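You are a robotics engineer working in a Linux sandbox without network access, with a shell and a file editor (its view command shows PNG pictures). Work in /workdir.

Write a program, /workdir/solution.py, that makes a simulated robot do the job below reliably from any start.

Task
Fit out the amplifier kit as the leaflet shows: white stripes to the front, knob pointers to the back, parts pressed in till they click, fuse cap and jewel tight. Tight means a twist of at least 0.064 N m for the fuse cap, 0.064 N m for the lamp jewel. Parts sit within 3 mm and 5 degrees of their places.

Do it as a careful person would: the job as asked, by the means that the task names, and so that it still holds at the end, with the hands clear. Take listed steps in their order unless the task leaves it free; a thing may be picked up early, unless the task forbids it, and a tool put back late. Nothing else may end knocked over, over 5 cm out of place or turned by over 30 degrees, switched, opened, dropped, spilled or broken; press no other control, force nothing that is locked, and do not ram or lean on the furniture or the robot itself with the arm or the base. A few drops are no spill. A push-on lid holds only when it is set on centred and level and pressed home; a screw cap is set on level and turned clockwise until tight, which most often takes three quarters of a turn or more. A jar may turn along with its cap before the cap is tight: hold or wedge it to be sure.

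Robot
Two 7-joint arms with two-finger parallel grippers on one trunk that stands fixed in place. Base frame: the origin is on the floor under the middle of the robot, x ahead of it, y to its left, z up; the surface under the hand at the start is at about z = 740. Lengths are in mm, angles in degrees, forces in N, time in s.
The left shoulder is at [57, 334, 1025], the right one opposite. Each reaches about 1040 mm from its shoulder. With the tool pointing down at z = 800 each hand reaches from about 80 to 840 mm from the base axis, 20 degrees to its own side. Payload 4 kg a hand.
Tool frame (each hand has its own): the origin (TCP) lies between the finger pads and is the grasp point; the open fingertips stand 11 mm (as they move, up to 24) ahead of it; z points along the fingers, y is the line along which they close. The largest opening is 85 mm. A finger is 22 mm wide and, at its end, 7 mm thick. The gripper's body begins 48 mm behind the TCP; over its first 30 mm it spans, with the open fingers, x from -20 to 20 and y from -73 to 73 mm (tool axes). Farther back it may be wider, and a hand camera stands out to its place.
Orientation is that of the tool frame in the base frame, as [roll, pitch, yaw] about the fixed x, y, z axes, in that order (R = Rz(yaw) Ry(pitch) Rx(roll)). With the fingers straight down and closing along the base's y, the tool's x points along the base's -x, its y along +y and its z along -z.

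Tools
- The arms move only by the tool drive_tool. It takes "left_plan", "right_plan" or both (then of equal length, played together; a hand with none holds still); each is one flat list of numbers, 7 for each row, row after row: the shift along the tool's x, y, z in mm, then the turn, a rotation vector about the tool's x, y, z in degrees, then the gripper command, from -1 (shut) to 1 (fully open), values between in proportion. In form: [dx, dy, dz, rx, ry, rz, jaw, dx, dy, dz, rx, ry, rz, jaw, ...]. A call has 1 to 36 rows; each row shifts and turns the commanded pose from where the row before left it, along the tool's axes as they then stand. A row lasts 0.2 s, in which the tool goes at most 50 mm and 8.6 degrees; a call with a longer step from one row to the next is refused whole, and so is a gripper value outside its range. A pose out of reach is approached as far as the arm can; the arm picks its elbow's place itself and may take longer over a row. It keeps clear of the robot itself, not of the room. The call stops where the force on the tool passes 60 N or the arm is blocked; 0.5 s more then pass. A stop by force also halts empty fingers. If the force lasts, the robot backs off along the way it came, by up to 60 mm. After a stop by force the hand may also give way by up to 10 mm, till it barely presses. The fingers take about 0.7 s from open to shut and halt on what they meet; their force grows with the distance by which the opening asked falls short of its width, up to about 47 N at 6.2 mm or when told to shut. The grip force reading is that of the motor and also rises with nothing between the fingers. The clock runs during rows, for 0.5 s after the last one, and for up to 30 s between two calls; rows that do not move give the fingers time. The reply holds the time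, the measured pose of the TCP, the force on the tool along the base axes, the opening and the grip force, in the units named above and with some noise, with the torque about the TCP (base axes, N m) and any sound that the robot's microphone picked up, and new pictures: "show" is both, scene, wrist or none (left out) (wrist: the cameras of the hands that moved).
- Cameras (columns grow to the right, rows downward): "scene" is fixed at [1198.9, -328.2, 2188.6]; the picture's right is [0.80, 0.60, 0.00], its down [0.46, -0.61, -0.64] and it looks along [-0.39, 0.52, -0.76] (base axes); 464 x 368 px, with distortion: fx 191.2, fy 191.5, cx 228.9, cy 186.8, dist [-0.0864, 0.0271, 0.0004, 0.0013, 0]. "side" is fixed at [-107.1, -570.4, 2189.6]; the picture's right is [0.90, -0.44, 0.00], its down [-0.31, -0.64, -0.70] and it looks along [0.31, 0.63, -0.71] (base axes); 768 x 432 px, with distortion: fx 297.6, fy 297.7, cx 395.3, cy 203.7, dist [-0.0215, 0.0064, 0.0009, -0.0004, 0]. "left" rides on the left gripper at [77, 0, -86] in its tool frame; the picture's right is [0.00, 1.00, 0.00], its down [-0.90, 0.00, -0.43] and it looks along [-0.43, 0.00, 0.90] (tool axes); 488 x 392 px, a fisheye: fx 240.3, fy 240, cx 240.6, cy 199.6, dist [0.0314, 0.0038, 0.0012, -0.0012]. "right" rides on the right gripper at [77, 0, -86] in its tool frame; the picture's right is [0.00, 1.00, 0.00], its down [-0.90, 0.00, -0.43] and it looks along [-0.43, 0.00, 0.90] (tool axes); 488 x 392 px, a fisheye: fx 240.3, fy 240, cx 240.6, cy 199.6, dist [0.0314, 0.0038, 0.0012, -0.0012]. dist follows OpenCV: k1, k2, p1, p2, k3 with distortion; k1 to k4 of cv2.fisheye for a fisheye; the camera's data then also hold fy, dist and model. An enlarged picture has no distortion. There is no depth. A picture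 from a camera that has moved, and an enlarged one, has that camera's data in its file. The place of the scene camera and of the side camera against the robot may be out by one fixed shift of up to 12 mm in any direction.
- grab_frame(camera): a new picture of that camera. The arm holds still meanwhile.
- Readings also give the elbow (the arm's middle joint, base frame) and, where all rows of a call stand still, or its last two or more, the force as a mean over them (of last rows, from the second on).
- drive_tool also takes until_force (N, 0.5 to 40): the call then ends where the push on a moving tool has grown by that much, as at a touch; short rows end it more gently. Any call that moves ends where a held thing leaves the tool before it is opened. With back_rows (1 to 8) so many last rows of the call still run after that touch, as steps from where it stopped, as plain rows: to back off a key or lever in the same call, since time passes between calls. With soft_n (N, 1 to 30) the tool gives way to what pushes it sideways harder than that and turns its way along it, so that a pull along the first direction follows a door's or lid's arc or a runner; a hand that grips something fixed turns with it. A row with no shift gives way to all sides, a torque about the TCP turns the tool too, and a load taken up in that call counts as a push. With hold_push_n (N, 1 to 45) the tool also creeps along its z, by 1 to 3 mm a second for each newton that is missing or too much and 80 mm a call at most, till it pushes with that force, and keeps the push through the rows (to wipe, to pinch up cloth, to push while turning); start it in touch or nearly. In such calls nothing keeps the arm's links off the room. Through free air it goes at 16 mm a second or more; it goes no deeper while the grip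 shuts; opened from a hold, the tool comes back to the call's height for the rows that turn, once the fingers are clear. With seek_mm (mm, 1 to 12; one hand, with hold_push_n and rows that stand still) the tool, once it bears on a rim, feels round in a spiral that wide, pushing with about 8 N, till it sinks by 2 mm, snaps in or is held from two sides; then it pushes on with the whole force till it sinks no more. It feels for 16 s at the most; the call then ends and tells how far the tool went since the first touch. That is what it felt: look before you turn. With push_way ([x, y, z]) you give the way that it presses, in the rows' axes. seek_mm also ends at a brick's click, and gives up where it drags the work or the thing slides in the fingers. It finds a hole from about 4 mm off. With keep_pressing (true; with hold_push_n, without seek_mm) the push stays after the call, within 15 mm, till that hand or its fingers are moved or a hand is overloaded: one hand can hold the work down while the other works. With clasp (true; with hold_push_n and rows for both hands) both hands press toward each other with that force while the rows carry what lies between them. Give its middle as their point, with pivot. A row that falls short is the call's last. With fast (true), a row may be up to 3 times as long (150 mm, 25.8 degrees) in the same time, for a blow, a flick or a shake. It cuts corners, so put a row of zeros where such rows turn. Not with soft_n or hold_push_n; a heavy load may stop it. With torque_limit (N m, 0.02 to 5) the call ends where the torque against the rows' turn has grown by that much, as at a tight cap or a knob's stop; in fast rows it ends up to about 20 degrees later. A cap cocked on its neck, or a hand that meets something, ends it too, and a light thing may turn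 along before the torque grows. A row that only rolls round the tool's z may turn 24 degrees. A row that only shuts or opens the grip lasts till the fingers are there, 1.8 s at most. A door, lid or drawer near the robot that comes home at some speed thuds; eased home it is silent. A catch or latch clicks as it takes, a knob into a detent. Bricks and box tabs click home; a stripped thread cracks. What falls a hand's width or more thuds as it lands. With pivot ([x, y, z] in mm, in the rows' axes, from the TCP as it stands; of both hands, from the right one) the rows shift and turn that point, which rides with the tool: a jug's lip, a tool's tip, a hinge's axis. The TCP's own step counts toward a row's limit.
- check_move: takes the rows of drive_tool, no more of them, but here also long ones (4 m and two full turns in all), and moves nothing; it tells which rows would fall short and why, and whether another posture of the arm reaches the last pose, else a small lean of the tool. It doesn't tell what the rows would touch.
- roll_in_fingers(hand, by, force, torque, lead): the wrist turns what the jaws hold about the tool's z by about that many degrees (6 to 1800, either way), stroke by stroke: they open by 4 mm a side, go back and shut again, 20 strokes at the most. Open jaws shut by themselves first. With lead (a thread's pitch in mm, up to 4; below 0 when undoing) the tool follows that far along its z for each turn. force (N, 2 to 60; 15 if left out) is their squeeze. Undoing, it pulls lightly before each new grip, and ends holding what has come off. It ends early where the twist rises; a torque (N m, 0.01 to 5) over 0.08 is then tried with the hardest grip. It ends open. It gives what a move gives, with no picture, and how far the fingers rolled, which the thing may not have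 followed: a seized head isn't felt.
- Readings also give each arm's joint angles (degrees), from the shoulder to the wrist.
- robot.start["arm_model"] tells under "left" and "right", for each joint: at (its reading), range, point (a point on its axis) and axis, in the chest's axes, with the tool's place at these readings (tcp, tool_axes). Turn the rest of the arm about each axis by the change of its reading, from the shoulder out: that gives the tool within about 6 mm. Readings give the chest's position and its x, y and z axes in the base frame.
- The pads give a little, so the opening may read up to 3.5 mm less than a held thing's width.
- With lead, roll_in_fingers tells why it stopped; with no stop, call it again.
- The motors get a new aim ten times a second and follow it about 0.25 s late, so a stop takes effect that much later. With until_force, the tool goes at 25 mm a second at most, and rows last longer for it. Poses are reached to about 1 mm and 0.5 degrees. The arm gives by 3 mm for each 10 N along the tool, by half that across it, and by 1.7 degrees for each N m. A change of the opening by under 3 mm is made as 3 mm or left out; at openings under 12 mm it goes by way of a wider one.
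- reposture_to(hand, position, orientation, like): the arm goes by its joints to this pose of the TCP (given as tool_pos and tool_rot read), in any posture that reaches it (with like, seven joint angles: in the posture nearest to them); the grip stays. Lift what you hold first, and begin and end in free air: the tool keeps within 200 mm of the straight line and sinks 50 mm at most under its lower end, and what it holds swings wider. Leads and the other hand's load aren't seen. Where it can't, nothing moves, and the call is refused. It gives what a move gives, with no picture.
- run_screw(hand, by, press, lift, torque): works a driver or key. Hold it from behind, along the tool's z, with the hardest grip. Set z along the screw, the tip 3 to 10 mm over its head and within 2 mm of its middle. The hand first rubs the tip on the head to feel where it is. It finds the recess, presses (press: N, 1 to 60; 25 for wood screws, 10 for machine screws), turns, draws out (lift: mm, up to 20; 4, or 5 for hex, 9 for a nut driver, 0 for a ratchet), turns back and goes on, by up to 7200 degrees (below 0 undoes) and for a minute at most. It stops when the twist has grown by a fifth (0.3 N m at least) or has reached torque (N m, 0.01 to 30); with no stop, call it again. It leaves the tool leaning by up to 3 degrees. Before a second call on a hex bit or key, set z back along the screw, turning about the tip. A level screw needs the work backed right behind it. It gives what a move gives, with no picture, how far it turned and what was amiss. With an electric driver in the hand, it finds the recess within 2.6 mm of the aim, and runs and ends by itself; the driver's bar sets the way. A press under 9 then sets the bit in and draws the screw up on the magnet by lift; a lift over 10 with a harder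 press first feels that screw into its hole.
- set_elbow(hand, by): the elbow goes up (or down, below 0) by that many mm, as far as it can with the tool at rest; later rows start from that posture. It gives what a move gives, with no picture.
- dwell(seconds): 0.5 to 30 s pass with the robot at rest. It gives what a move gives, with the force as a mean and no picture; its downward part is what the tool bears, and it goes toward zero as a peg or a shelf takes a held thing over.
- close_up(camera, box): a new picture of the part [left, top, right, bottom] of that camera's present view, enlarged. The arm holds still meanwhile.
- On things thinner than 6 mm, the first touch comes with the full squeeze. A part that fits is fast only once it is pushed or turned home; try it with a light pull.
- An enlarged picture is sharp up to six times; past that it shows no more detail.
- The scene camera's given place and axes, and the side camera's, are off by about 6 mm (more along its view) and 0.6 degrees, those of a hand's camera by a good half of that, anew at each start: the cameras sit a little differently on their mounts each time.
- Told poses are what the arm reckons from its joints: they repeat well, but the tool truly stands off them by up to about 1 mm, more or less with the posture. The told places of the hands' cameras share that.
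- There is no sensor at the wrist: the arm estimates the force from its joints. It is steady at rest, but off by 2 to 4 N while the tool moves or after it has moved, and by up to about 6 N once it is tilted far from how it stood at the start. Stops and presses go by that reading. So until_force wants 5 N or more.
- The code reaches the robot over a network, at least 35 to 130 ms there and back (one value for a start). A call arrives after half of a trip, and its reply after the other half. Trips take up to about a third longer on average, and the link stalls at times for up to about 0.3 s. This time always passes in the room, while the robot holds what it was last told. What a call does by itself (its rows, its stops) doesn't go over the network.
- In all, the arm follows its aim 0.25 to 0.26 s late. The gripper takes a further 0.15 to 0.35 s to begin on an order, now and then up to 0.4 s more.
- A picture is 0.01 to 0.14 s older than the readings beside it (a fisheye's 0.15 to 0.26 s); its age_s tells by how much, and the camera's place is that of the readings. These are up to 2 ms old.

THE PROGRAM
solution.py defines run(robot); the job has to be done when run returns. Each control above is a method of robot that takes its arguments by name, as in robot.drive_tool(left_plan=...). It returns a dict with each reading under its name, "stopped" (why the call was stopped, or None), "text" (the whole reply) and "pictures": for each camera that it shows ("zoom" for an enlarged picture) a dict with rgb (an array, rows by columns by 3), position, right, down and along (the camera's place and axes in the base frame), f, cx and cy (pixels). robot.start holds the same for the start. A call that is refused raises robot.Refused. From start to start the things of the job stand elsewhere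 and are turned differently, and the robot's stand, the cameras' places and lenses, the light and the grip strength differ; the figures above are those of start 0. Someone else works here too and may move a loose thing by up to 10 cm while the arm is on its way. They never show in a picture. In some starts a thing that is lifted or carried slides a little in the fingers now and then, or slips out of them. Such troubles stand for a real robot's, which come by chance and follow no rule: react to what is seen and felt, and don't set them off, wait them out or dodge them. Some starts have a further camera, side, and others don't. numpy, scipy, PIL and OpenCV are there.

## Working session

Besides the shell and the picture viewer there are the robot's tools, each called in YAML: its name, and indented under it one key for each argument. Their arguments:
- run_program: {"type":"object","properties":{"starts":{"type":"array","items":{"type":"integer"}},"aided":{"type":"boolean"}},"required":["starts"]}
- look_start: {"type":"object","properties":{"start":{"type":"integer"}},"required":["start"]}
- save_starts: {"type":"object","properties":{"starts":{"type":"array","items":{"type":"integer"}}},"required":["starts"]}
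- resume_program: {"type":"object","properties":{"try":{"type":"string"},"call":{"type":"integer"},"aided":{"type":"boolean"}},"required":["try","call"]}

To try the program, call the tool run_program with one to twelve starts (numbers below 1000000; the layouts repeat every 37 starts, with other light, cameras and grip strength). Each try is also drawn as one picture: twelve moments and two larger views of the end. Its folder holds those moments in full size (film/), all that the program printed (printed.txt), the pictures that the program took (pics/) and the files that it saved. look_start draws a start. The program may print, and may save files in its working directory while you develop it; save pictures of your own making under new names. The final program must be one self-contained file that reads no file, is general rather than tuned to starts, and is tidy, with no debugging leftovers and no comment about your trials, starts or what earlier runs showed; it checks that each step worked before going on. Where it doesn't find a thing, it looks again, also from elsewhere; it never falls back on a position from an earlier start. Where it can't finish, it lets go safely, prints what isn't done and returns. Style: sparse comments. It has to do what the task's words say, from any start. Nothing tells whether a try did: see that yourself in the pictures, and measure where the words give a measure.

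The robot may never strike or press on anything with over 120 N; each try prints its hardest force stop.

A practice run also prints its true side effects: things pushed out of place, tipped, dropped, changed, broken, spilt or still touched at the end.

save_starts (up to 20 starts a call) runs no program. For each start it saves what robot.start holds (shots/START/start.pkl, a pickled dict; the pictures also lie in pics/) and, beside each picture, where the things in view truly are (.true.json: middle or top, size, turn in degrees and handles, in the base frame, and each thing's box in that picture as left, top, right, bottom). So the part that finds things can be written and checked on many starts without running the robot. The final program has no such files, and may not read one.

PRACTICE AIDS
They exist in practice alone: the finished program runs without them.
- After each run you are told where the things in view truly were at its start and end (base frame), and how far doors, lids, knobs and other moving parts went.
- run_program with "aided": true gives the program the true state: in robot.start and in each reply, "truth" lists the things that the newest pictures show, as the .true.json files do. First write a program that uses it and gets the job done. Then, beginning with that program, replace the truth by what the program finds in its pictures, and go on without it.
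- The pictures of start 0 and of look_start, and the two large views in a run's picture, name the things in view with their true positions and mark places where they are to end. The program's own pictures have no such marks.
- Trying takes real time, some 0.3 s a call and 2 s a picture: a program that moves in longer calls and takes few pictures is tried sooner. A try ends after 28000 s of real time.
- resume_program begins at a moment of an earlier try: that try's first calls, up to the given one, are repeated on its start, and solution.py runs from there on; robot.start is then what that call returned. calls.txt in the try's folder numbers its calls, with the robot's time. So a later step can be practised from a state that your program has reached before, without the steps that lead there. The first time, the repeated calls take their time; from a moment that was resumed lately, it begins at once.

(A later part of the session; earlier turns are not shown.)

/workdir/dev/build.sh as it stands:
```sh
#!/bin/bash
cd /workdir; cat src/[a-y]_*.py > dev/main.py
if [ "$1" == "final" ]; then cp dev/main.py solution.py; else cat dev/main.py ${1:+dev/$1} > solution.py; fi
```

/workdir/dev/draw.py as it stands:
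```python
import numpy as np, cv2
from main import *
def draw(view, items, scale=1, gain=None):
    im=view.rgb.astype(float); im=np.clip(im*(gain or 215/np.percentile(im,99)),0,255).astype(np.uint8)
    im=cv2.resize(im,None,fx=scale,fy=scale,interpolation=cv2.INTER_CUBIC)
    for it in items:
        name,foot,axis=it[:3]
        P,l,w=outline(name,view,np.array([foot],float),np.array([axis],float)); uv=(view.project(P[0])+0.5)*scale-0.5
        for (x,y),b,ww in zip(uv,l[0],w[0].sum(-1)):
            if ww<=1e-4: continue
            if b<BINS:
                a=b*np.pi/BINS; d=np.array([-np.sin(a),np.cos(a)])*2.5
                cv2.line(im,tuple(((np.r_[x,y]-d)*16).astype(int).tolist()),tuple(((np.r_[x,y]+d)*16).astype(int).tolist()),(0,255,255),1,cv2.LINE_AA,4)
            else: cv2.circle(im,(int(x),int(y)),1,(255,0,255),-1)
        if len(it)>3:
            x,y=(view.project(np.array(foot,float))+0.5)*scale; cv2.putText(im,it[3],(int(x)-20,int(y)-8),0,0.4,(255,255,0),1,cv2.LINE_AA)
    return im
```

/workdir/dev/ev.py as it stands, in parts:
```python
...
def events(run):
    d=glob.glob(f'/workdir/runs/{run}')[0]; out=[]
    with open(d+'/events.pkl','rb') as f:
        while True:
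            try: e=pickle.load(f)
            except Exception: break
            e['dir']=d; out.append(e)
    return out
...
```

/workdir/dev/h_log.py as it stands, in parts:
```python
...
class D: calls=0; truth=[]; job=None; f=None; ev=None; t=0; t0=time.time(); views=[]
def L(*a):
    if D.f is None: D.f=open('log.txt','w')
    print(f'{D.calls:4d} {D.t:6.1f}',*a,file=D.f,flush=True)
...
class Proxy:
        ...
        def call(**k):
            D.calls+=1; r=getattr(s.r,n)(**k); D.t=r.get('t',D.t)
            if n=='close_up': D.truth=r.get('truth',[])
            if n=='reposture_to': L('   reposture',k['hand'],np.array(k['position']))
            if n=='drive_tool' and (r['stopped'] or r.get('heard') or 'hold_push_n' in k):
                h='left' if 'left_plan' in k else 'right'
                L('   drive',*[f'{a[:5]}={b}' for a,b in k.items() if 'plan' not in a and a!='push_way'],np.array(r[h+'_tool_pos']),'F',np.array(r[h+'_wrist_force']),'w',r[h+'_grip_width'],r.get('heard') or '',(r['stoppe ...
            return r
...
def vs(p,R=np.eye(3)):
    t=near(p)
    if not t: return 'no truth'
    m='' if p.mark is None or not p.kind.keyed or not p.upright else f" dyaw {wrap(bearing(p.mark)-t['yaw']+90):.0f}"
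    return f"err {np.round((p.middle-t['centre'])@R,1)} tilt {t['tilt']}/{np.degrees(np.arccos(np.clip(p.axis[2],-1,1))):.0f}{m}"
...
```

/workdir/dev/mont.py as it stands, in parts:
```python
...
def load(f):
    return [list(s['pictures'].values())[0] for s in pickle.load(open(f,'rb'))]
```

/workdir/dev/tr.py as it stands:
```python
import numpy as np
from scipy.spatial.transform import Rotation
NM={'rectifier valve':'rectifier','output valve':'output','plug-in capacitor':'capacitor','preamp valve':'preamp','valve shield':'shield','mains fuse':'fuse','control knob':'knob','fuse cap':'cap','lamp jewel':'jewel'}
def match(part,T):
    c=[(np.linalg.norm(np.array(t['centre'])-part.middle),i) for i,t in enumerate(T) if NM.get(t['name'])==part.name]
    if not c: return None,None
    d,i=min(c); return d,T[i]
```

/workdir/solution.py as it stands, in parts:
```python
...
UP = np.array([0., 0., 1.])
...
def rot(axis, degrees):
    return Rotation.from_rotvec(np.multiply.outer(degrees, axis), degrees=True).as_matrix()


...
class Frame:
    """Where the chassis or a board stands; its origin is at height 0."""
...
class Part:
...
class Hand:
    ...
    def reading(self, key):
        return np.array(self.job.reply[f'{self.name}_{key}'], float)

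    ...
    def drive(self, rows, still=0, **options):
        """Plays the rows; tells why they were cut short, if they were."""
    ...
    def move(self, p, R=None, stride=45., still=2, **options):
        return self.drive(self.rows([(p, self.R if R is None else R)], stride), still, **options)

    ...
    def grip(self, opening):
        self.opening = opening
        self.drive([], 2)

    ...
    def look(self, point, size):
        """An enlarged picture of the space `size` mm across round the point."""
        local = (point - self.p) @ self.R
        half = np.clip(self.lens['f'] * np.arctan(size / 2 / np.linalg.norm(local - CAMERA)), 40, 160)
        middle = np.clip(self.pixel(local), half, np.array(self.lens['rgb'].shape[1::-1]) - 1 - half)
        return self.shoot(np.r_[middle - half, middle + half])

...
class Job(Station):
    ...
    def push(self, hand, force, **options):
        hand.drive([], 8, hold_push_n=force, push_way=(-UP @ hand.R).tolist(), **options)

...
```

```bash
cd /workdir; cat dev/h_log.py dev/ev.py; cat dev/lay.py; ls dev runs | head -150; nproc; free -m
```

```text
import pickle, time, traceback, functools, resource
np.set_printoptions(precision=2, suppress=True, linewidth=250)
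NM={'rectifier valve':'rectifier','output valve':'output','plug-in capacitor':'capacitor','preamp valve':'preamp','valve shield':'shield','mains fuse':'fuse','control knob':'knob','fuse cap':'cap','lamp jewel':'jewel'}
class D: calls=0; truth=[]; job=None; f=None; ev=None; t=0; t0=time.time(); views=[]
def L(*a):
    if D.f is None: D.f=open('log.txt','w')
    print(f'{D.calls:4d} {D.t:6.1f}',*a,file=D.f,flush=True)
def EV(kind,**k):
    if D.ev is None: D.ev=open('events.pkl','wb')
    pickle.dump(dict(kind=kind,call=D.calls,truth=D.truth,**k),D.ev); D.ev.flush()
def ppack(p): return None if p is None else (p.name,p.foot,p.axis,p.mark,p.home)
def bpack(b): return dict(parts=[ppack(p) for p in b.parts],frames=[f and (f.origin,f.yaw) for f in (b.chassis,b.block,b.tray,b.stand)],back=b.back)
class Proxy:
    def __init__(s,r): s.r=r; s.start=r.start; s.Refused=r.Refused
    def __getattr__(s,n):
        def call(**k):
            D.calls+=1; r=getattr(s.r,n)(**k); D.t=r.get('t',D.t)
            if n=='close_up': D.truth=r.get('truth',[])
            if n=='reposture_to': L('   reposture',k['hand'],np.array(k['position']))
            if n=='drive_tool' and (r['stopped'] or r.get('heard') or 'hold_push_n' in k):
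                h='left' if 'left_plan' in k else 'right'
                L('   drive',*[f'{a[:5]}={b}' for a,b in k.items() if 'plan' not in a and a!='push_way'],np.array(r[h+'_tool_pos']),'F',np.array(r[h+'_wrist_force']),'w',r[h+'_grip_width'],r.get('heard') or '',(r['stopped'] or '').split(': ')[-1][:45])
            return r
        return call
def near(p):
    c=[(np.linalg.norm(np.array(t['centre'])-p.middle),i) for i,t in enumerate(D.truth) if NM.get(t['name'])==p.name]
    return D.truth[min(c)[1]] if c and min(c)[0]<25 else None
def vs(p,R=np.eye(3)):
    t=near(p)
    if not t: return 'no truth'
    m='' if p.mark is None or not p.kind.keyed or not p.upright else f" dyaw {wrap(bearing(p.mark)-t['yaw']+90):.0f}"
    return f"err {np.round((p.middle-t['centre'])@R,1)} tilt {t['tilt']}/{np.degrees(np.arccos(np.clip(p.axis[2],-1,1))):.0f}{m}"
def after(cls,name):
    def deco(g):
        f=getattr(cls,name)
        @functools.wraps(f)
        def w(*a,**k):
            n=len(D.views); r=f(*a,**k); g(r,D.views[n:],*a,**k); return r
        setattr(cls,name,w)
    return deco
_shoot=Hand.shoot
def shoot(self,box):
    v=_shoot(self,box); D.views.append(dict(call=D.calls,hand=self.index,fix=self.camera.fix.copy(),cast=self.camera.cast.copy(),p=self.p,R=self.R,w=self.width)); return v
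Hand.shoot=shoot
def log(self,*a): L(*a)
Job.log=log
def log_fit(self,part,fit,view): L('  reach',part.name,f'{fit.score:.2f}','moved',np.round(fit.middle-part.middle,1),vs(fit)); EV('reach',views=D.views[-1:],part=ppack(part),fit=ppack(fit),score=fit.score)
Job.log_fit=log_fit
@after(Station,'survey')
def _(r,V,st):
    b=st.bench; L('survey',*[f'{f.origin[:2].round()}{f.yaw:.0f}' for f in (b.chassis,b.block,b.tray)],'missing',b.missing(),' '.join(f"{p.name[:3]}{'' if p.upright else '_L'}:{p.score:.2f}" for p in b.parts),'back',round(b.back),round(time.time()-D.t0))
    EV('survey',views=V,fixes=[(h.camera.fix,h.camera.cast) for h in st.hands],**bpack(b))
@after(Station,'examine')
def _(r,V,st,p): L(' examine',p.name,f'{p.score:.2f}->{r.score:.2f}',r.middle.round(1),r.axis,vs(r)); EV('examine',views=V,guess=ppack(p),part=ppack(r),score=r.score)
_se=Station.search
def se(st,views,*a): EV('search',views=D.views[-len(views):],args=a,**bpack(st.bench)); L(' search',st.bench.missing(),len(views)); return _se(st,views,*a)
Station.search=se
@after(Station,'find_mark')
def _(r,V,st,p): L(' mark',p.name,r,len(V),vs(p)); EV('mark',views=V,part=ppack(p))
@after(Station,'check_chassis')
def _(r,V,st): L(' chassis',st.bench.chassis)
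@after(Job,'choose')
def _(r,V,st,t): p,l=r; L('LEG',t.home,'LR'[l.hand],l.hold[:2],'spin',l.spin,f'cost {l.cost:.0f}','home' if l.goal.home else f'stop {l.goal.foot.round()} {l.goal.axis}'); EV('leg',part=ppack(p),goal=ppack(l.goal),**bpack(st.bench))
@after(Job,'take')
def _(r,V,st,h,p,*a): L('  took w',h.width,'off',st.offset,vs(h.carried,h.R)); EV('took',views=V[-1:],held=ppack(h.held))
_ch=Job.check_hold
def ch(st,h):
    was=replace(h.held); r=_ch(st,h); L('  hold w',h.width,r,'slide',round((h.held.foot-was.foot)@was.axis,1),'was',vs(was.moved(h.p,h.R),h.R),'| now',vs(h.carried,h.R)); EV('hold',views=D.views[-1:],held=ppack(was),now=ppack(h.held)); return r
Job.check_hold=ch
@after(Job,'aim')
def _(r,V,st,h,g): L('  aim',(r.foot-g.foot)[:2]); EV('aim',views=V,goal=ppack(g))
@after(Job,'set_in')
def _(r,V,st,h,g): L('  set_in',r,'off',(h.carried.foot-g.foot).round(1))
def look_back(st,h,g,tag):
    st.hover(h,h.p,h.R); h.look(g.middle,g.kind.length+40); L('  '+tag,g.name,g.fast,vs(g),round(time.time()-D.t0)); EV(tag,views=D.views[-1:],goal=ppack(g))
@after(Job,'put')
def _(r,V,st,h,g): look_back(st,h,st.bench.parts[-1],'put')
@after(Job,'screw')
def _(r,V,st,g): look_back(st,min(st.hands,key=lambda h:np.linalg.norm(h.p-g.foot)),g,'screwed')
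_rec=Job.recover
def rec(st):
    L('TROUBLE',traceback.format_exc().strip().split('\n')[-1].split('Trouble: ')[-1]); _rec(st)
Job.recover=rec
_run=run
def run(robot):
    try: _run(Proxy(robot))
    except BaseException: L(traceback.format_exc()); print(traceback.format_exc()[-200:])
    L('end',round(time.time()-D.t0),'cpu',round(time.process_time()),'MB',resource.getrusage(resource.RUSAGE_SELF).ru_maxrss//1000)
import sys, json, pickle, glob, time
sys.path.insert(0,'/workdir/dev')
from mont import *
from main import *
from draw import draw
from tr import *
from PIL import Image
np.set_printoptions(precision=2,suppress=True,linewidth=200)
def events(run):
    d=glob.glob(f'/workdir/runs/{run}')[0]; out=[]
    with open(d+'/events.pkl','rb') as f:
        while True:
            try: e=pickle.load(f)
            except Exception: break
            e['dir']=d; out.append(e)
    return out
@lru_cache(None)
def picmap(d):
    calls=[int(l.split()[0]) for l in open(d+'/calls.txt') if 'close_up' in l]
    pics=sorted(int(f.split('/')[-1].split('_')[0]) for f in glob.glob(d+'/pics/*_zoom.json'))
    return dict(zip(calls,pics))
def view(e,v=-1):
    if isinstance(v,int): v=e['views'][v]
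    b=f"{e['dir']}/pics/{picmap(e['dir'])[v['call']]:03d}_zoom"
    j=json.load(open(b+'.json')); pic={k:(np.array(x) if isinstance(x,list) else x) for k,x in j.items()}
    pic['rgb']=np.array(Image.open(b+'.png').convert('RGB'))
    c=Camera(); c.fix=v['fix']; c.cast=v['cast']
    w=View(pic,c); w.p,w.R,w.w,w.hand,w.call=v['p'],v['R'],v['w'],v['hand'],v['call']
    return w
def views(e): return [view(e,v) for v in e['views']]
def part(t): return Part(*t)
def bench(e):
    b=Bench(); b.chassis,b.block,b.tray,b.stand=[f and Frame(*f) for f in e['frames']]; b.back=e['back']; b.parts=[Part(*p) for p in e['parts']]
    return b
from main import *
from truth import truth
from tr import NM
import pickle,os
def layout(s):
    T=truth(s); b=Bench(); c=[t for t in T if 'chassis' in t['name']][0]; b.chassis=Frame(np.array(c['centre'][:2]+[0.]),c['yaw'])
    for t in T:
        if t['name'] not in NM: continue
        n=NM[t['name']]; k=KINDS[n]; c=np.array(t['centre'])
        if t['tilt']>30:
            ax=heading(t['yaw']+(LY-90 if n=='shield' else LY)); b.parts.append(Part(n,np.r_[c[:2],(746 if c[2]>760 else 740)+k.radius]-ax*k.length/2,ax))
        else: b.parts.append(Part(n,np.r_[c[:2],t['foot_top_z'][0]+0.4*k.plug],UP,heading(t['yaw']-90.)))
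    P=np.array([p.foot[:2] for p in b.parts if p.kind.plug and p.upright and p.foot[2]>744]); best=(1e9,)
    H=PITCH*grid((-1,0,1),(-1,0,1))
    for yaw in np.arange(-15,15,0.5):
        G=H@rot(UP,yaw)[:2,:2].T
        for g in G:
            o=P[0]-g; d=np.linalg.norm(P[:,None]-(o+G),axis=-1).min(1).sum(); best=min(best,(d,yaw,*o))
    b.block=Frame(np.r_[best[2:],0],best[1])
    L=np.array([(-66,66),(2,70),(12,28),(2,-16),(-33,20),(66,66),(66,0),(66,-66),(0,-66)],float); P=np.array([p.foot[:2] for p in b.parts if not p.kind.plug and p.upright]); best=(1e9,)
    for yaw in np.arange(-15,15,0.5):
        G=L@rot(UP,yaw)[:2,:2].T
        for g in G:
            for q in P:
                o=q-g; d=np.minimum(np.linalg.norm(P[:,None]-(o+G),axis=-1).min(1),10).sum(); best=min(best,(d,yaw,*o))
    b.tray=Frame(np.r_[best[2:],0],best[1]); b.stand=Frame(b.tray.at(-66,66,0),b.tray.yaw)
    for n,xy,a in (('fuse',L[0],0),('knob',L[1],-65),('knob',L[2],-130),('knob',L[3],-20),('knob',L[4],-100),('cap',(-66,-22),0),('jewel',(-64,-68),0)):
        p=Part(n,b.tray.at(*xy,746),UP,heading(a-90.))
        if n in b.missing() and not any(map(p.overlaps,b.parts)): b.parts.append(p)
    b.mark_back(); b.back=max([b.back]+[max(p.foot[0],(p.foot+p.axis*p.kind.length)[0])+p.kind.radius+5 for p in b.parts])
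    return b
LY=int(os.environ.get('LY',90))
def simulate(s):
    b=layout(s); out=[]
    for step in STEPS:
        for n,x,y in step:
            tg=Part(n,b.chassis.at(x,y,KINDS[n].seat),UP,heading(b.chassis.yaw-90.),home=(n,x,y)); txt=n[:2]+':'
            for i in range(5):
                c=[p for p in b.parts if p.name==n and not p.home]
                if not c: txt+='none'; break
                c=[p for p in c if p.upright] or c
                leg,p=min(((plan_leg(b,p,tg),p) for p in c),key=lambda x:x[0].cost)
                if not np.isfinite(leg.cost): txt+='FAIL'; b.parts.remove(p); break
                txt+=f"{'LR'[leg.hand]}{leg.hold[0]:.0f}{'' if leg.goal.home else '>' if leg.goal.upright else '_'}"+(f"({leg.cost:.0f})" if leg.cost>(25 if leg.goal.home else 60) else '')
                b.parts[b.parts.index(p)]=leg.goal
                if leg.goal.home:
                    if n in('cap','jewel'):
                        try: h,hold,sp,rg=plan_strokes(b,leg.goal,(20,30,45,60,90,120)); txt+=f"~{'LR'[h]}{hold[0]:.0f}/{rg:.0f}"
                        except Trouble: txt+='~FAIL'
                    break
            out.append(txt)
    return ' '.join(out)
if __name__=='__main__':
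    import sys,time
    for s in map(int,sys.argv[1:]): t=time.time(); print(s,simulate(s),f'{time.time()-t:.0f}s',flush=True)
dev:
a.png
b.png
ba.pkl
ba.py
ba2.py
build.sh
cam.py
cases.pkl
draw.py
ds.py
ev.py
fake.py
h_log.py
h_survey.py
head.py
lay.py
lib0.py
main.py
map.py
mk.pkl
mk.py
mon.sh
mont.py
reach.py
rows.pkl
summ.py
sv.py
t1.py
t10.py
t11.py
t12.py
t13.py
t14.py
t15.py
t2.py
t3.py
t4.py
t5.py
t6.py
t7.py
t8.py
t9.py
tr.py
truth.py

runs:
003_start0
004_start0
005_start0
006_start0
006_start1
006_start10
006_start11
006_start2
006_start3
006_start4
006_start5
006_start6
006_start7
006_start8
006_start9
007_start16
008_start30
009_start30
010_start16
011_start16
012_start16
013_start16
014_start16
015_start36
016_start36
017_start36
018_start36
019_start36
020_start36
021_start36
022_start16
023_start16
024_start0
024_start16
024_start20
024_start22
024_start23
024_start3
024_start4
024_start7
025_start1
025_start16
025_start30
026_start0
026_start16
026_start18
026_start22
026_start23
026_start3
026_start30
026_start4
026_start6
026_start7
2
               total        used        free      shared  buff/cache   available
Mem:            3984         269        3767          13         144        3715
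Swap:              0           0           0
```

```bash
cd /workdir; cat runs/026_start0/log.txt | cut -c1-200 | head -150; for s in 16 18 22 23 3 30 4 6 7; do echo == $s; grep -c TROUBLE runs/026_start$s/log.txt; tail -1 runs/026_start$s/log.txt; done; ls runs/026_start0; ls runs/026_start0/pics | wc -l; du -sh runs
```

```text
 129  197.2  search ['capacitor', 'preamp'] 16
 139  234.6  examine capacitor 1.31->1.35 [660.8 479.  777. ] [0. 0. 1.] err [0.8 0.  0. ] tilt 0/0
 145  240.4  examine preamp 0.77->1.60 [567.2 530.9 753.2] [-0.99  0.14  0.05] err [-0.8  0.9 -0.8] tilt 92/87
 145  240.4 survey [558.  22.]-90 [647. 347.]4 [ 647. -296.]1 missing [] fus:1.41 out:1.15 out:1.08 pre:1.07 rec:1.01 cap:0.99 pre:0.99 pre:0.98 shi:1.26 shi:1.20 cap:1.14 kno:1.12 kno:1.06 jew:1.06 k
 145  240.4 LEG ('rectifier', -72, 64) L [ 0. 20.] spin 0.0 cost 1 home
 151  248.3   reach rectifier 1.41 moved [ 0.8 -0.8  0. ] err [ 0.3 -0.8  0.5] tilt 0/0 dyaw -0
 156  254.5   took w 42.4 off 0.5 err [ 0.3 -0.2  0.1] tilt 1/0 dyaw -0
 162  262.3   hold w 42.4 True slide -0.7 was err [-0.7 -0.3 -0.3] tilt 1/0 dyaw -0 | now err [-0.7 -0.3  0.4] tilt 1/0 dyaw -1
 163  262.3   aim [ 0.92 -0.36]
 168  270.3   set_in True off [ 0.5 -0.6  0.8]
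 169  270.3   hold w 42.4 True slide -0.2 was err [-0.  -0.2  0.4] tilt 1/0 dyaw -1 | now err [-0.  -0.2  0.6] tilt 1/0 dyaw 0
 170  272.6    drive hold_=25 [623.3  93.4 868. ] F [-10.8   5.3  25.4] w 42.4 snap 
 177  280.8   put rectifier True err [-1.2 -0.2 -0.2] tilt 0/0 dyaw -0 357
 177  280.8 LEG ('output', 0, 64) L [ 0. 20.] spin 45.0 cost 1 home
 183  287.8   reach output 1.30 moved [-0.3 -0.8  0. ] err [ 1.  -0.9 -0.3] tilt 0/0 dyaw -0
 187  294.8   took w 36.5 off -2.5 err [-0.2  0.  -0. ] tilt 0/0 dyaw -0
 193  303.0   hold w 36.5 True slide -7.2 was err [ -1.    0.6 -16.5] tilt 0/0 dyaw 0 | now err [-1.   0.6 -9.3] tilt 0/0 dyaw 6
 194  303.0   aim [ 1.19 -0.14]
 199  310.0    drive until=8 [623.   21.9 887.8] F [ 0.  -0.7  1.2] w 36.5  the force on the tool changed by as much as w
 200  327.2    drive hold_=10 seek_=3 [621.9  21.5 887.7] F [3.7 3.5 7.1] w 36.5  
 201  327.2   hold w 36.5 False slide -7.0 was err [-0.9  0.2 -9.1] tilt 1/1 dyaw 6 | now err [-0.9  0.2 -2.1] tilt 1/1 dyaw 6
 201  327.2   set_in True off [0.  0.2 3.1]
 202  327.2   hold w 36.5 False slide -0.2 was err [-0.9  0.2 -2.1] tilt 1/1 dyaw 6 | now err [-0.9  0.2 -1.8] tilt 1/1 dyaw 6
 209  335.3   put output False err [-0.8 -0.2 -1. ] tilt 0/0 dyaw 7 440
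 215  342.1  mark output True 1 err [-0.8 -0.2 -1. ] tilt 0/0 dyaw 0
 221  348.9   reach output 0.97 moved [ 1.7 -0.1  0. ] err [ 0.8 -0.3 -1. ] tilt 0/0 dyaw 0
 227  358.1   took w 36.7 off -2.0 err [-1.1 -0.3  0.9] tilt 1/0 dyaw 0
 229  361.6    drive hold_=25 [623.5  22.1 869.2] F [-9.7  6.9 24.6] w 36.5 snap 
 230  363.8 LEG ('output', 72, 64) L [ 4. 20.] spin 30.0 cost 3 home
 236  371.7   reach output 1.04 moved [-0.3 -0.4  0. ] err [ 0.5  1.  -0.3] tilt 0/0 dyaw 0
 242  381.0   took w 36.7 off -1.5 err [-1.1  0.4  0. ] tilt 0/0 dyaw 0
 247  389.1   hold w 36.7 True slide -1.0 was err [-0.9  0.5 -0.5] tilt 0/0 dyaw 0 | now err [-0.9  0.5  0.5] tilt 0/0 dyaw 4
 248  389.1   aim [ 1.18 -0.21]
 253  396.9   set_in True off [0.7 0.4 0.4]
 254  396.9   hold w 36.7 True slide 0.2 was err [-1.6  0.2  0.7] tilt 0/0 dyaw 3 | now err [-1.6  0.2  0.4] tilt 0/0 dyaw 4
 255  399.2    drive hold_=25 [623.  -50.3 872.7] F [-4.1  5.2 24.1] w 36.7  
 256  401.4    drive hold_=35 [623.1 -49.8 872. ] F [-7.1  8.7 34.8] w 36.7 snap 
 263  409.6   put output True err [-1.4 -0.2  0. ] tilt 0/0 dyaw 4 535
 263  409.6 LEG ('capacitor', -160, -8) L [ 0. 20.] spin 0.0 cost 1 home
 269  417.1   reach capacitor 0.98 moved [ 0.9 -0.6  0. ] err [ 1.5 -0.   0.5] tilt 0/0 dyaw -0
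 275  425.5   took w 32.7 off -0.75 err [-0.9  0.3 -0.9] tilt 0/0 dyaw -0
 280  431.7   hold w 32.7 True slide -0.5 was err [-0.6  0.3 -0.5] tilt 1/0 dyaw -0 | now err [-0.6  0.3 -0. ] tilt 1/0 dyaw 2
 281  431.7   aim [ 0.93 -0.42]
 286  439.5    drive until=8 [552.6 181.8 857.9] F [-2.9 -0.2  1.8] w 32.7  the force on the tool changed by as much as w
 286  439.5   set_in True off [ 0.2 -0.1  1. ]
 287  439.5   hold w 32.7 True slide -0.5 was err [-0.6 -0.1  0.2] tilt 0/0 dyaw 1 | now err [-0.6 -0.1  0.7] tilt 0/0 dyaw -0
 289  443.0    drive hold_=25 [552.7 182.2 856.7] F [-7.7  4.4 24.3] w 32.7 snap 
 296  450.8   put capacitor True err [-0.5  0.4 -0.2] tilt 0/0 dyaw 1 583
 315  490.3  mark capacitor True 4 err [0.8 0.  0. ] tilt 0/0 dyaw -1
 315  490.3 LEG ('capacitor', 160, -8) L [ 0. 20.] spin 0.0 cost 2 home
 321  496.7   reach capacitor 1.45 moved [-2.1  1.   0. ] err [-1.3  1.   0. ] tilt 0/0 dyaw -1
 327  505.6   took w 32.7 off 1.5 err [-0.2 -0.2 -0. ] tilt 1/0 dyaw -2
 333  517.0   hold w 32.7 True slide -2.0 was err [-0.2 -0.2 -0.1] tilt 0/0 dyaw -5 | now err [-0.2 -0.2  1.9] tilt 0/0 dyaw 1
 334  517.0   aim [ 1.33 -0.38]
 339  525.0   set_in True off [ 0.7 -0.3 -0.6]
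 340  525.0   hold w 32.7 True slide -0.7 was err [-0.8  0.   1.8] tilt 0/0 dyaw 0 | now err [-0.8  0.   2.5] tilt 0/0 dyaw -0
 341  527.4    drive hold_=25 [ 550.9 -138.   857.6] F [-4.4  4.7 24.3] w 32.7  
 342  529.6    drive hold_=35 [ 550.4 -137.7  856.4] F [-9.3  9.9 34.8] w 32.7 snap 
 349  537.8   put capacitor True err [-1.2  0.4 -0.2] tilt 0/0 dyaw 1 670
 349  537.8 LEG ('preamp', -90, -4) L [ 4.   16.27] spin 20.0 cost 3 home
 355  545.8   reach preamp 1.37 moved [ 0.  -0.9  0. ] err [ 0.4 -0.5  0.5] tilt 0/0 dyaw 0
 361  554.1   took w 26.7 off -1.25 err [-0.4  0.  -0.9] tilt 0/0 dyaw 0
 367  561.5   hold w 26.7 True slide -0.2 was err [-1.  -0.4 -0.3] tilt 0/0 dyaw 4 | now err [-0.9 -0.4 -0.1] tilt 0/0 dyaw 1
 368  561.5   aim [ 0.94 -0.43]
 373  569.4   set_in True off [0.8 0.  1.3]
 374  569.4   hold w 26.7 True slide -1.0 was err [-0.6 -0.3 -0.1] tilt 0/0 dyaw 2 | now err [-0.5 -0.3  0.9] tilt 0/0 dyaw 0
 376  572.9    drive hold_=25 [556.1 112.3 855.5] F [-6.1  5.6 24.9] w 26.7 snap 
 383  580.7   put preamp True err [-1.1  0.4 -0.2] tilt 0/0 dyaw 1 714
 383  580.7 LEG ('preamp', -30, -4) L [ 0. 17.] spin 35.0 cost 1 home
 389  588.1   reach preamp 1.04 moved [ 0.6 -0.1  0. ] err [0.8 0.7 0.5] tilt 0/0 dyaw 1
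 395  596.3   took w 26.7 off -2.75 err [-0.9  0.2 -0.8] tilt 0/0 dyaw 1
 401  604.1   hold w 26.7 True slide -0.5 was err [-0.6 -0.1 -0.3] tilt 0/0 dyaw 1 | now err [-0.6 -0.1  0.2] tilt 0/0 dyaw 0
 402  604.1   aim [ 1.39 -0.37]
 407  611.9    drive until=8 [556.3  52.6 856. ] F [-0.4  0.2  1.7] w 26.7  the force on the tool changed by as much as w
 407  611.9   set_in True off [0.4 0.6 1. ]
 408  611.9   hold w 26.7 True slide 0.5 was err [-1.6 -0.2  0.2] tilt 0/0 dyaw -0 | now err [-1.6 -0.2 -0.3] tilt 0/0 dyaw 1
 410  615.6    drive hold_=25 [556.   52.7 854.8] F [-6.9  5.8 25. ] w 26.7 snap 
 416  622.2   put preamp True err [-0.6  0.4 -0.2] tilt 0/0 dyaw 2 766
 416  622.2 LEG ('preamp', 30, -4) L [0. 9.] spin 340.0 cost 2 home
 423  635.9   reach preamp 1.09 moved [-2.1 -1.7  0. ] err [-0.9 -1.2  0.5] tilt 0/0 dyaw 5
 427  641.5   took w 26.7 off -1.5 err [-0.3 -0.1 -0.8] tilt 0/0 dyaw 5
 434  657.2   hold w 26.7 True slide -1.0 was err [-0.3 -0.5 -0.6] tilt 0/0 dyaw 5 | now err [-0.3 -0.5  0.4] tilt 0/0 dyaw -1
 435  657.2   aim [ 0.94 -0.5 ]
 440  665.3   set_in True off [ 0.7 -0.   0.7]
 441  665.3   hold w 26.7 True slide -0.2 was err [-0.5 -0.   0.5] tilt 0/0 dyaw -1 | now err [-0.5 -0.   0.7] tilt 0/0 dyaw 0
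 442  667.6    drive hold_=25 [554.8  -7.8 862.4] F [-7.   5.1 24.9] w 26.7 snap 
 447  673.2   put preamp True err [-1.1  0.4 -0.2] tilt 0/0 dyaw -0 834
 447  673.2 LEG ('preamp', 90, -4) L [65.  5.] spin 0.0 cost 28 stop [586. 276. 745.] [0. 0. 1.]
 450  683.3   reach preamp 1.20 moved [-0.6  0.4  0. ] err [-1.4  1.3 -0.8] tilt 92/87
 456  691.2   took w 26.7 off -0.25 err [-1.5  0.5  0.1] tilt 92/88
 462  701.3   hold w 26.5 False slide -2.0 was err [-1.4 -0.2 -1.7] tilt 1/0 dyaw 99 | now err [ 0.4 -0.2 -0.9] tilt 1/0 dyaw 99
 466  707.6   set_in True off [ 0.8 -0.8 -0.7]
 470  711.4   put preamp False err [-0.9  1.4  0.5] tilt 0/0 885
 493  749.3  mark preamp True 4 err [-0.9  1.4  0.5] tilt 0/0 dyaw 0
 493  749.3 LEG ('preamp', 90, -4) L [ 0. 17.] spin 35.0 cost 1 home
 499  755.8   reach preamp 1.08 moved [ 0.5 -0.8  0. ] err [-0.5  0.6  0.5] tilt 0/0 dyaw 0
 505  764.1   took w 26.7 off -0.25 err [-0.6 -0.1 -0.7] tilt 0/0 dyaw 0
 510  774.1   hold w 26.7 True slide -0.2 was err [ 0.7 -0.1 -0.7] tilt 0/0 dyaw 1 | now err [ 0.7 -0.1 -0.5] tilt 0/0 dyaw 1
 511  774.1   aim [ 1.33 -0.23]
 516  781.9   set_in True off [-0.2 -0.1  1.3]
 517  781.9   hold w 26.7 True slide -0.2 was err [ 0.4  0.4 -0.1] tilt 0/0 dyaw 1 | now err [0.4 0.4 0.2] tilt 0/0 dyaw 8
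 519  785.5    drive hold_=25 [553.6 -68.  854.9] F [-8.3  5.2 24.7] w 26.7 snap 
 526  793.8   put preamp True err [-0.6  0.4 -0.2] tilt 0/0 dyaw 8 987
 526  793.8 LEG ('shield', -90, -4) R [ 0. 20.] spin 20.0 cost 1 home
 538  816.9   reach shield 1.37 moved [0.9 0.3 0. ] err [-1.4 -0.8  0. ] tilt 0/0
 544  823.6   took w 36.5 off -0.25 err [-1.6 -0.3 -0.1] tilt 0/0
 550  834.6   hold w 36.5 False slide -0.7 was err [-0.2 -0.1 -0.4] tilt 0/0 | now err [-0.2 -0.1  0.4] tilt 0/0
 551  834.6   aim [ 0.44 -0.89]
 556  844.9   set_in True off [1. 1. 1.]
 557  847.1    drive hold_=25 [555.6 112.7 863.9] F [-2.3 -2.9 25. ] w 35.9  
 558  849.3    drive hold_=35 [555.1 112.2 862.6] F [-7.3 -6.2 34.6] w 35.9 snap 
 565  857.5   put shield True err [-1.1  0.4  0. ] tilt 0/0 1076
 565  857.5 LEG ('shield', -30, -4) R [ 0. 20.] spin 320.0 cost 1 home
 572  870.3   reach shield 1.68 moved [0.8 0.8 0. ] err [-1.5  0.2  0. ] tilt 0/0
 578  878.5   took w 36.5 off -0.75 err [-1.3  0.3 -0.3] tilt 0/0
 584  889.5   hold w 36.5 False slide 0.2 was err [ 0.1 -0.4  0.1] tilt 0/0 | now err [ 0.1 -0.4 -0.2] tilt 0/0
 585  889.5   aim [-0.05 -1.24]
 590  900.1   set_in True off [0.9 1.3 1.9]
 591  902.2    drive hold_=25 [554.9  52.3 863.1] F [-3.7 -4.3 24.8] w 35.9 snap 
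 598  910.5   put shield True err [-0.6  0.4  0. ] tilt 0/0 1150
 598  910.5 LEG ('shield', 30, -4) R [ 0. 20.] spin 320.0 cost 1 home
 604  921.2   reach shield 1.71 moved [1.2 1.2 0. ] err [-1.2  0.7  0. ] tilt 0/0
 610  929.6   took w 36.5 off -0.75 err [-1.4  0.  -0.3] tilt 0/0
 614  938.2   hold w 36.5 False slide 0.5 was err [ 0.4  0.2 -0.1] tilt 0/0 | now err [ 0.4  0.2 -0.6] tilt 0/0
 615  938.2   aim [-0.03 -1.44]
 620  948.8   set_in True off [0.5 1.  2.3]
 621  951.0    drive hold_=25 [554.4  -8.  863.9] F [-4.  -1.1 25.2] w 36.5 snap 
 628  958.9   put shield True err [-1.1  0.4  0. ] tilt 0/0 1214
 628  958.9 LEG ('shield', 90, -4) R [ 0. 20.] spin 320.0 cost 1 home
 634  969.5   reach shield 1.69 moved [1.2 0.5 0. ] err [-1.7  0.6  0. ] tilt 0/0
 640  977.8   took w 35.9 off -0.75 err [-0.8  0.3 -0.3] tilt 0/0
 646  988.8   hold w 35.9 False slide -3.5 was err [-0.  -0.6 -3.8] tilt 0/0 | now err [-0.  -0.6 -0.3] tilt 0/0
 647  988.8   aim [ 0.01 -1.33]
 652  998.0    drive until=8 [553.8 -69.4 882.2] F [0.2 0.4 0.2] w 35.9  the force on the tool changed by as much as w
 653 1002.2    drive hold_=10 seek_=3 [553.9 -67.3 868.9] F [-1.4 -1.3  2.9] w 35.9  it sank and bears again, or is held from two 
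 653 1002.2   set_in True off [0.6 1.5 2.2]
 654 1004.4    drive hold_=25 [554.  -67.6 867.5] F [-7.6 -6.5 25.6] w 35.9 snap 
 661 1012.6   put shield True err [-0.6  0.4  0. ] tilt 0/0 1289
 661 1012.6 LEG ('fuse', -162, -70) R [0. 9.] spin 15.0 cost 38 home
 667 1021.9   reach fuse 1.17 moved [0.  0.3 0. ] err [-1.9 -0.5 -0. ] tilt 0/0
 673 1029.2   took w 5.9 off -0.25 err [-2.1 -0.6 -0.2] tilt 1/1
 679 1040.4   hold w 5.9 False slide -2.5 was err [-0.3 -0.3  0.1] tilt 1/0 | now err [-0.2 -0.3  2.6] tilt 1/0
 680 1040.4   aim [ 0.4  -1.04]
 685 1048.1   set_in True off [ 0.2  0.3 -2.4]
 691 1053.9   put fuse True err [-0.5  0.9  0. ] tilt 0/0 1338
 691 1053.9 LEG ('cap', -162, -70) R [ 0. 15.] spin 330.0 cost 1 home
 698 1066.8   reach cap 1.28 moved [0.5 0.6 0. ] no truth
 704 1074.6   took w 22.7 off -0.75 no truth
 711 1087.9   hold w 22.7 False slide -0.5 was no truth | now no truth
 712 1087.9   aim [ 0.38 -0.99]
== 16
0
1171 1809.3 end 2367 cpu 75 MB 417
== 18
18
1752 2821.9 end 3275 cpu 134 MB 494
== 22
12
1224 1921.2 end 2346 cpu 145 MB 398
== 23
15
1717 2690.9 end 3339 cpu 95 MB 406
== 3
7
1385 2187.6 end 2894 cpu 72 MB 377
== 30
8
1430 2221.7 end 2672 cpu 126 MB 512
== 4
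15
1960 3183.0 end 3447 cpu 198 MB 523
== 6
8
1464 2205.3 end 2762 cpu 110 MB 411
== 7
8
1723 2497.7 end 2988 cpu 96 MB 390
calls.txt
events.pkl
film
film.png
log.txt
pics
printed.txt
solution.py
332
1.2G	runs
```

```bash
cd /workdir; cat > dev/h_resume.py <<'EOF'

def resumed(robot, run, call):
    """Job restored from the last bench snapshot at or before that call."""
    r=Proxy(robot); start=dict(robot.dwell(seconds=0.5))
    start['pictures']={n: robot.grab_frame(camera=n)['pictures'][n] for n in ('left','right')}; r.start=start
    job=Job(r); evs=[]
    with open(f'/workdir/runs/{run}/events.pkl','rb') as f:
        while True:
            try: evs.append(pickle.load(f))
            except Exception: break
    for h,(fix,cast) in zip(job.hands,[e for e in evs if e['kind']=='survey'][0]['fixes']): h.camera.fix,h.camera.cast=fix,cast
    e=[e for e in evs if 'frames' in e and e['call']<=call][-1]; b=job.bench
    b.chassis,b.block,b.tray,b.stand=[f and Frame(*f) for f in e['frames']]; b.back=e['back']; b.parts=[Part(*p[:5],fast=bool(p[4])) for p in e['parts']]
    return job
EOF
cat > dev/x_a.py <<'EOF'

def run(robot):
    job=resumed(robot,'026_start0',526); b=job.bench; h=job.hands[0]
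    part=[p for p in b.parts if p.home==('preamp',90,-4)][0]
    def st(tag):
        L(tag,h.p,'F',h.reading('wrist_force'),'M',h.reading('wrist_torque'),'w',h.width,job.heard)
    def tr(tag):
        h.look(part.middle,260); L(tag,vs(part),[(t['centre'],t['yaw'],t['tilt']) for t in D.truth if 'chassis' in t['name']])
    R=h.R; h.opening=35
    h.move(np.array([553.8,-68.1,857.]),R,until_force=8); st('down'); h.grip(0); st('grip'); tr('before')
    p=h.p
    def turn(a): h.move(part.foot+rot(UP,a)@(p-part.foot),rot(UP,a)@R)
    for a in (-2,-4,-6,-8,-12):
        turn(a); st(f'turn {a}')
        if a in (-4,-8,-12): tr(a)
    h.grip(35); tr('released'); turn(0); h.grip(0); st('grip')
    job.heard=''
    for k in range(9):
        h.drive([np.r_[1.5*UP@h.R,0,0,0]],2); st(f'pull {k}')
        if h.reading('wrist_force')[2]>-3 and k>2: break
    tr('pulled')
    h.move(h.p,rot(UP,-8)@h.R); tr('turned')
    h.move(p-2*UP,stride=2.5,until_force=8); st('in')
    job.push(h,35); st('pushed'); tr('pushed'); h.grip(35); h.move(h.p+80*UP); tr('end')
EOF
dev/build.sh h_log.py; cat dev/h_resume.py dev/x_a.py >> solution.py; sed -n 520,528p runs/026_start0/calls.txt | cut -c1-150
```

```text
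520 787.8 s drive_tool
521 787.8 s check_move
522 790.2 s drive_tool
523 791.4 s drive_tool
524 792.6 s drive_tool
525 793.8 s drive_tool
526 793.8 s close_up
527 794.1 s check_move
528 802.1 s drive_tool
```

resume_program:
  try: "026_start0"
  call: 525
  aided: true

```text
start 0: the program ran to its end; ended at 829 s after 35 calls; force stops 0; side effects: none; picture: runs/027_start0/film.png
truly, at the start (base frame, mm): amplifier chassis middle [559.0, 22.0, 799.0], turned -90.0 degrees; output valve middle [708.0, 417.0, 795.0], turned -66.0 degrees; output valve middle [717.0, 286.0, 795.0], turned -121.0 degrees; rectifier valve middle [713.0, 352.0, 797.0], turned -36.0 degrees; plug-in capacitor middle [660.0, 479.0, 777.0], turned 90.0 degrees; plug-in capacitor middle [652.0, 281.0, 782.0], turned -56.0 degrees; preamp valve middle [647.0, 347.0, 781.0], turned -136.0 degrees; preamp valve middle [568.0, 530.0, 754.0], turned -110.0 degrees; preamp valve middle [581.0, 342.0, 781.0], turned -46.0 degrees; preamp valve middle [586.0, 276.0, 781.0], turned -111.0 degrees; valve shield middle [714.0, -234.0, 786.0], turned -89.0 degrees; valve shield middle [715.0, -300.0, 786.0], turned -89.0 degrees; valve shield middle [716.0, -366.0, 786.0], turned -89.0 degrees; valve shield middle [650.0, -366.0, 786.0], turned -89.0 degrees; control knob middle [650.0, -230.0, 755.0], turned -64.0 degrees; control knob middle [660.0, -272.0, 755.0], turned -129.0 degrees
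truly, at the end (base frame, mm): amplifier chassis middle [559.0, 22.0, 799.0], turned -90.0 degrees; mains fuse middle [582.0, -235.0, 762.0], turned -89.0 degrees; output valve middle [623.0, -50.0, 847.0], turned -94.0 degrees; output valve middle [623.0, 22.0, 847.0], turned -91.0 degrees; rectifier valve middle [624.0, 94.0, 850.0], turned -90.0 degrees; plug-in capacitor middle [550.0, -138.0, 835.0], turned -91.0 degrees; plug-in capacitor middle [552.0, 182.0, 835.0], turned -91.0 degrees; preamp valve middle [555.0, -8.0, 834.0], turned -90.0 degrees; preamp valve middle [555.0, -68.0, 835.0], turned -92.0 degrees; preamp valve middle [555.0, 52.0, 834.0], turned -92.0 degrees; preamp valve middle [556.0, 112.0, 834.0], turned -91.0 degrees; valve shield middle [714.0, -234.0, 786.0], turned -89.0 degrees; valve shield middle [715.0, -300.0, 786.0], turned -89.0 degrees; valve shield middle [716.0, -366.0, 786.0], turned -89.0 degrees; valve shield middle [650.0, -366.0, 786.0], turned -89.0 degrees; control knob middle [650.0, -230.0, 755.0], turned -64.0 degrees
```

```bash
cd /workdir; cat runs/027_start0/log.txt | cut -c1-200
```

```text
   1  798.1 down [554.  -68.2 857.3] F [-4.1 -1.1  2.9] M [ 0.08 -0.52 -0.04] w 35.1 
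   2  799.6 grip [553.9 -67.9 857.5] F [-3.2  0.9  2.1] M [ 0.05 -0.24  0.06] w 26.7 
   3  799.6 before err [-0.6  0.4 -0.2] tilt 0/0 dyaw 8 [([559.0, 22.0, 799.0], -90.0, 0)]
   4  800.9    drive [554.  -68.3 857.3] F [-3.4 -1.8  1.4] w 26.7 pop 
   4  800.9 turn -2 [554.  -68.3 857.3] F [-3.4 -1.8  1.4] M [ 0.12 -0.42 -0.02] w 26.7 pop
   5  802.1 turn -4 [553.8 -68.4 857.3] F [-2.2 -0.2  0.2] M [-0.1  -0.26 -0.06] w 26.7 pop
   6  802.1 -4 err [-1.6  0.4  0.8] tilt 1/0 dyaw 12 [([559.0, 22.0, 799.0], -90.0, 0)]
   7  803.4 turn -6 [553.9 -68.2 858.6] F [-2.4 -2.7  2. ] M [ 0.02 -0.17 -0.07] w 26.7 pop
   8  804.5 turn -8 [553.6 -68.3 858.6] F [-3.5 -1.4  1.9] M [-0.23 -0.28 -0.01] w 26.7 pop
   9  804.5 -8 err [-0.6  0.4 -1.2] tilt 0/0 dyaw 16 [([559.0, 22.0, 799.0], -90.0, 0)]
  10  805.8 turn -12 [553.9 -68.4 858.5] F [-1.6 -2.3  4.9] M [-0.46 -0.12  0.41] w 26.7 pop
  11  805.8 -12 err [-0.6  0.4 -1.2] tilt 0/0 dyaw 18 [([559.0, 22.0, 799.0], -90.0, 0)]
  13  807.5 released err [-0.6  0.4 -1.2] tilt 0/0 dyaw 16 [([559.0, 22.0, 799.0], -90.0, 0)]
  15  810.5 grip [554.7 -67.4 854.9] F [-1.3 -2.4  0.1] M [-0.18 -0.41 -0.02] w 26.7 pop
  16  811.7 pull 0 [554.7 -66.9 855.7] F [-0.8 -2.5 -0.6] M [-0.18 -0.36  0.02] w 26.7 
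  17  812.9 pull 1 [554.5 -67.2 856.4] F [-1.  -3.2 -2.1] M [-0.11 -0.46  0.03] w 26.7 
  18  814.1 pull 2 [554.4 -67.3 856.9] F [-0.5 -3.6 -3.9] M [-0.12 -0.5   0.05] w 26.7 
  19  815.3 pull 3 [554.5 -67.2 859.9] F [-0.7 -3.3 -3.1] M [ 0.02 -0.47  0.  ] w 26.7 
  20  816.5 pull 4 [554.5 -67.2 859.9] F [-0.3 -3.6 -4.4] M [-0.01 -0.47  0.  ] w 26.7 
  21  817.6 pull 5 [554.5 -67.  861.5] F [-0.4 -3.5 -5.1] M [-0.11 -0.46  0.02] w 26.7 
  22  818.8 pull 6 [554.4 -66.9 861.9] F [-0.2 -3.7 -5.9] M [-0.13 -0.48  0.01] w 26.7 
  23  820.0 pull 7 [554.  -67.1 866.7] F [-0.9 -0.9 -1.3] M [ 0.05 -0.02 -0.04] w 26.7 
  24  820.0 pulled err [  0.4  -0.6 -13.2] tilt 1/0 dyaw 14 [([559.0, 22.0, 799.0], -90.0, 0)]
  26  821.3 turned err [  0.4  -0.6 -13.2] tilt 1/0 dyaw 22 [([559.0, 22.0, 799.0], -90.0, 0)]
  27  822.9    drive until=8 [554.  -67.4 864.1] F [-1.4 -0.5 -0.7] w 26.7  the force on the tool changed by as much as w
  27  822.9 in [554.  -67.4 864.1] F [-1.4 -0.5 -0.7] M [-0.16 -0.3   0.  ] w 26.7 
  28  825.1    drive hold_=35 [555.9 -67.9 863. ] F [-8.   4.2 34.8] w 26.7  
  28  825.1 pushed [555.9 -67.9 863. ] F [-8.   4.2 34.8] M [0.43 0.06 0.04] w 26.7 
  29  825.1 pushed err [ -1.6   0.4 -10.2] tilt 1/0 dyaw 22 [([559.0, 22.0, 799.0], -90.0, 0)]
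  32  828.6 end err [-1.6  0.4 -1.2] tilt 0/0 dyaw 2 [([559.0, 22.0, 799.0], -90.0, 0)]
```

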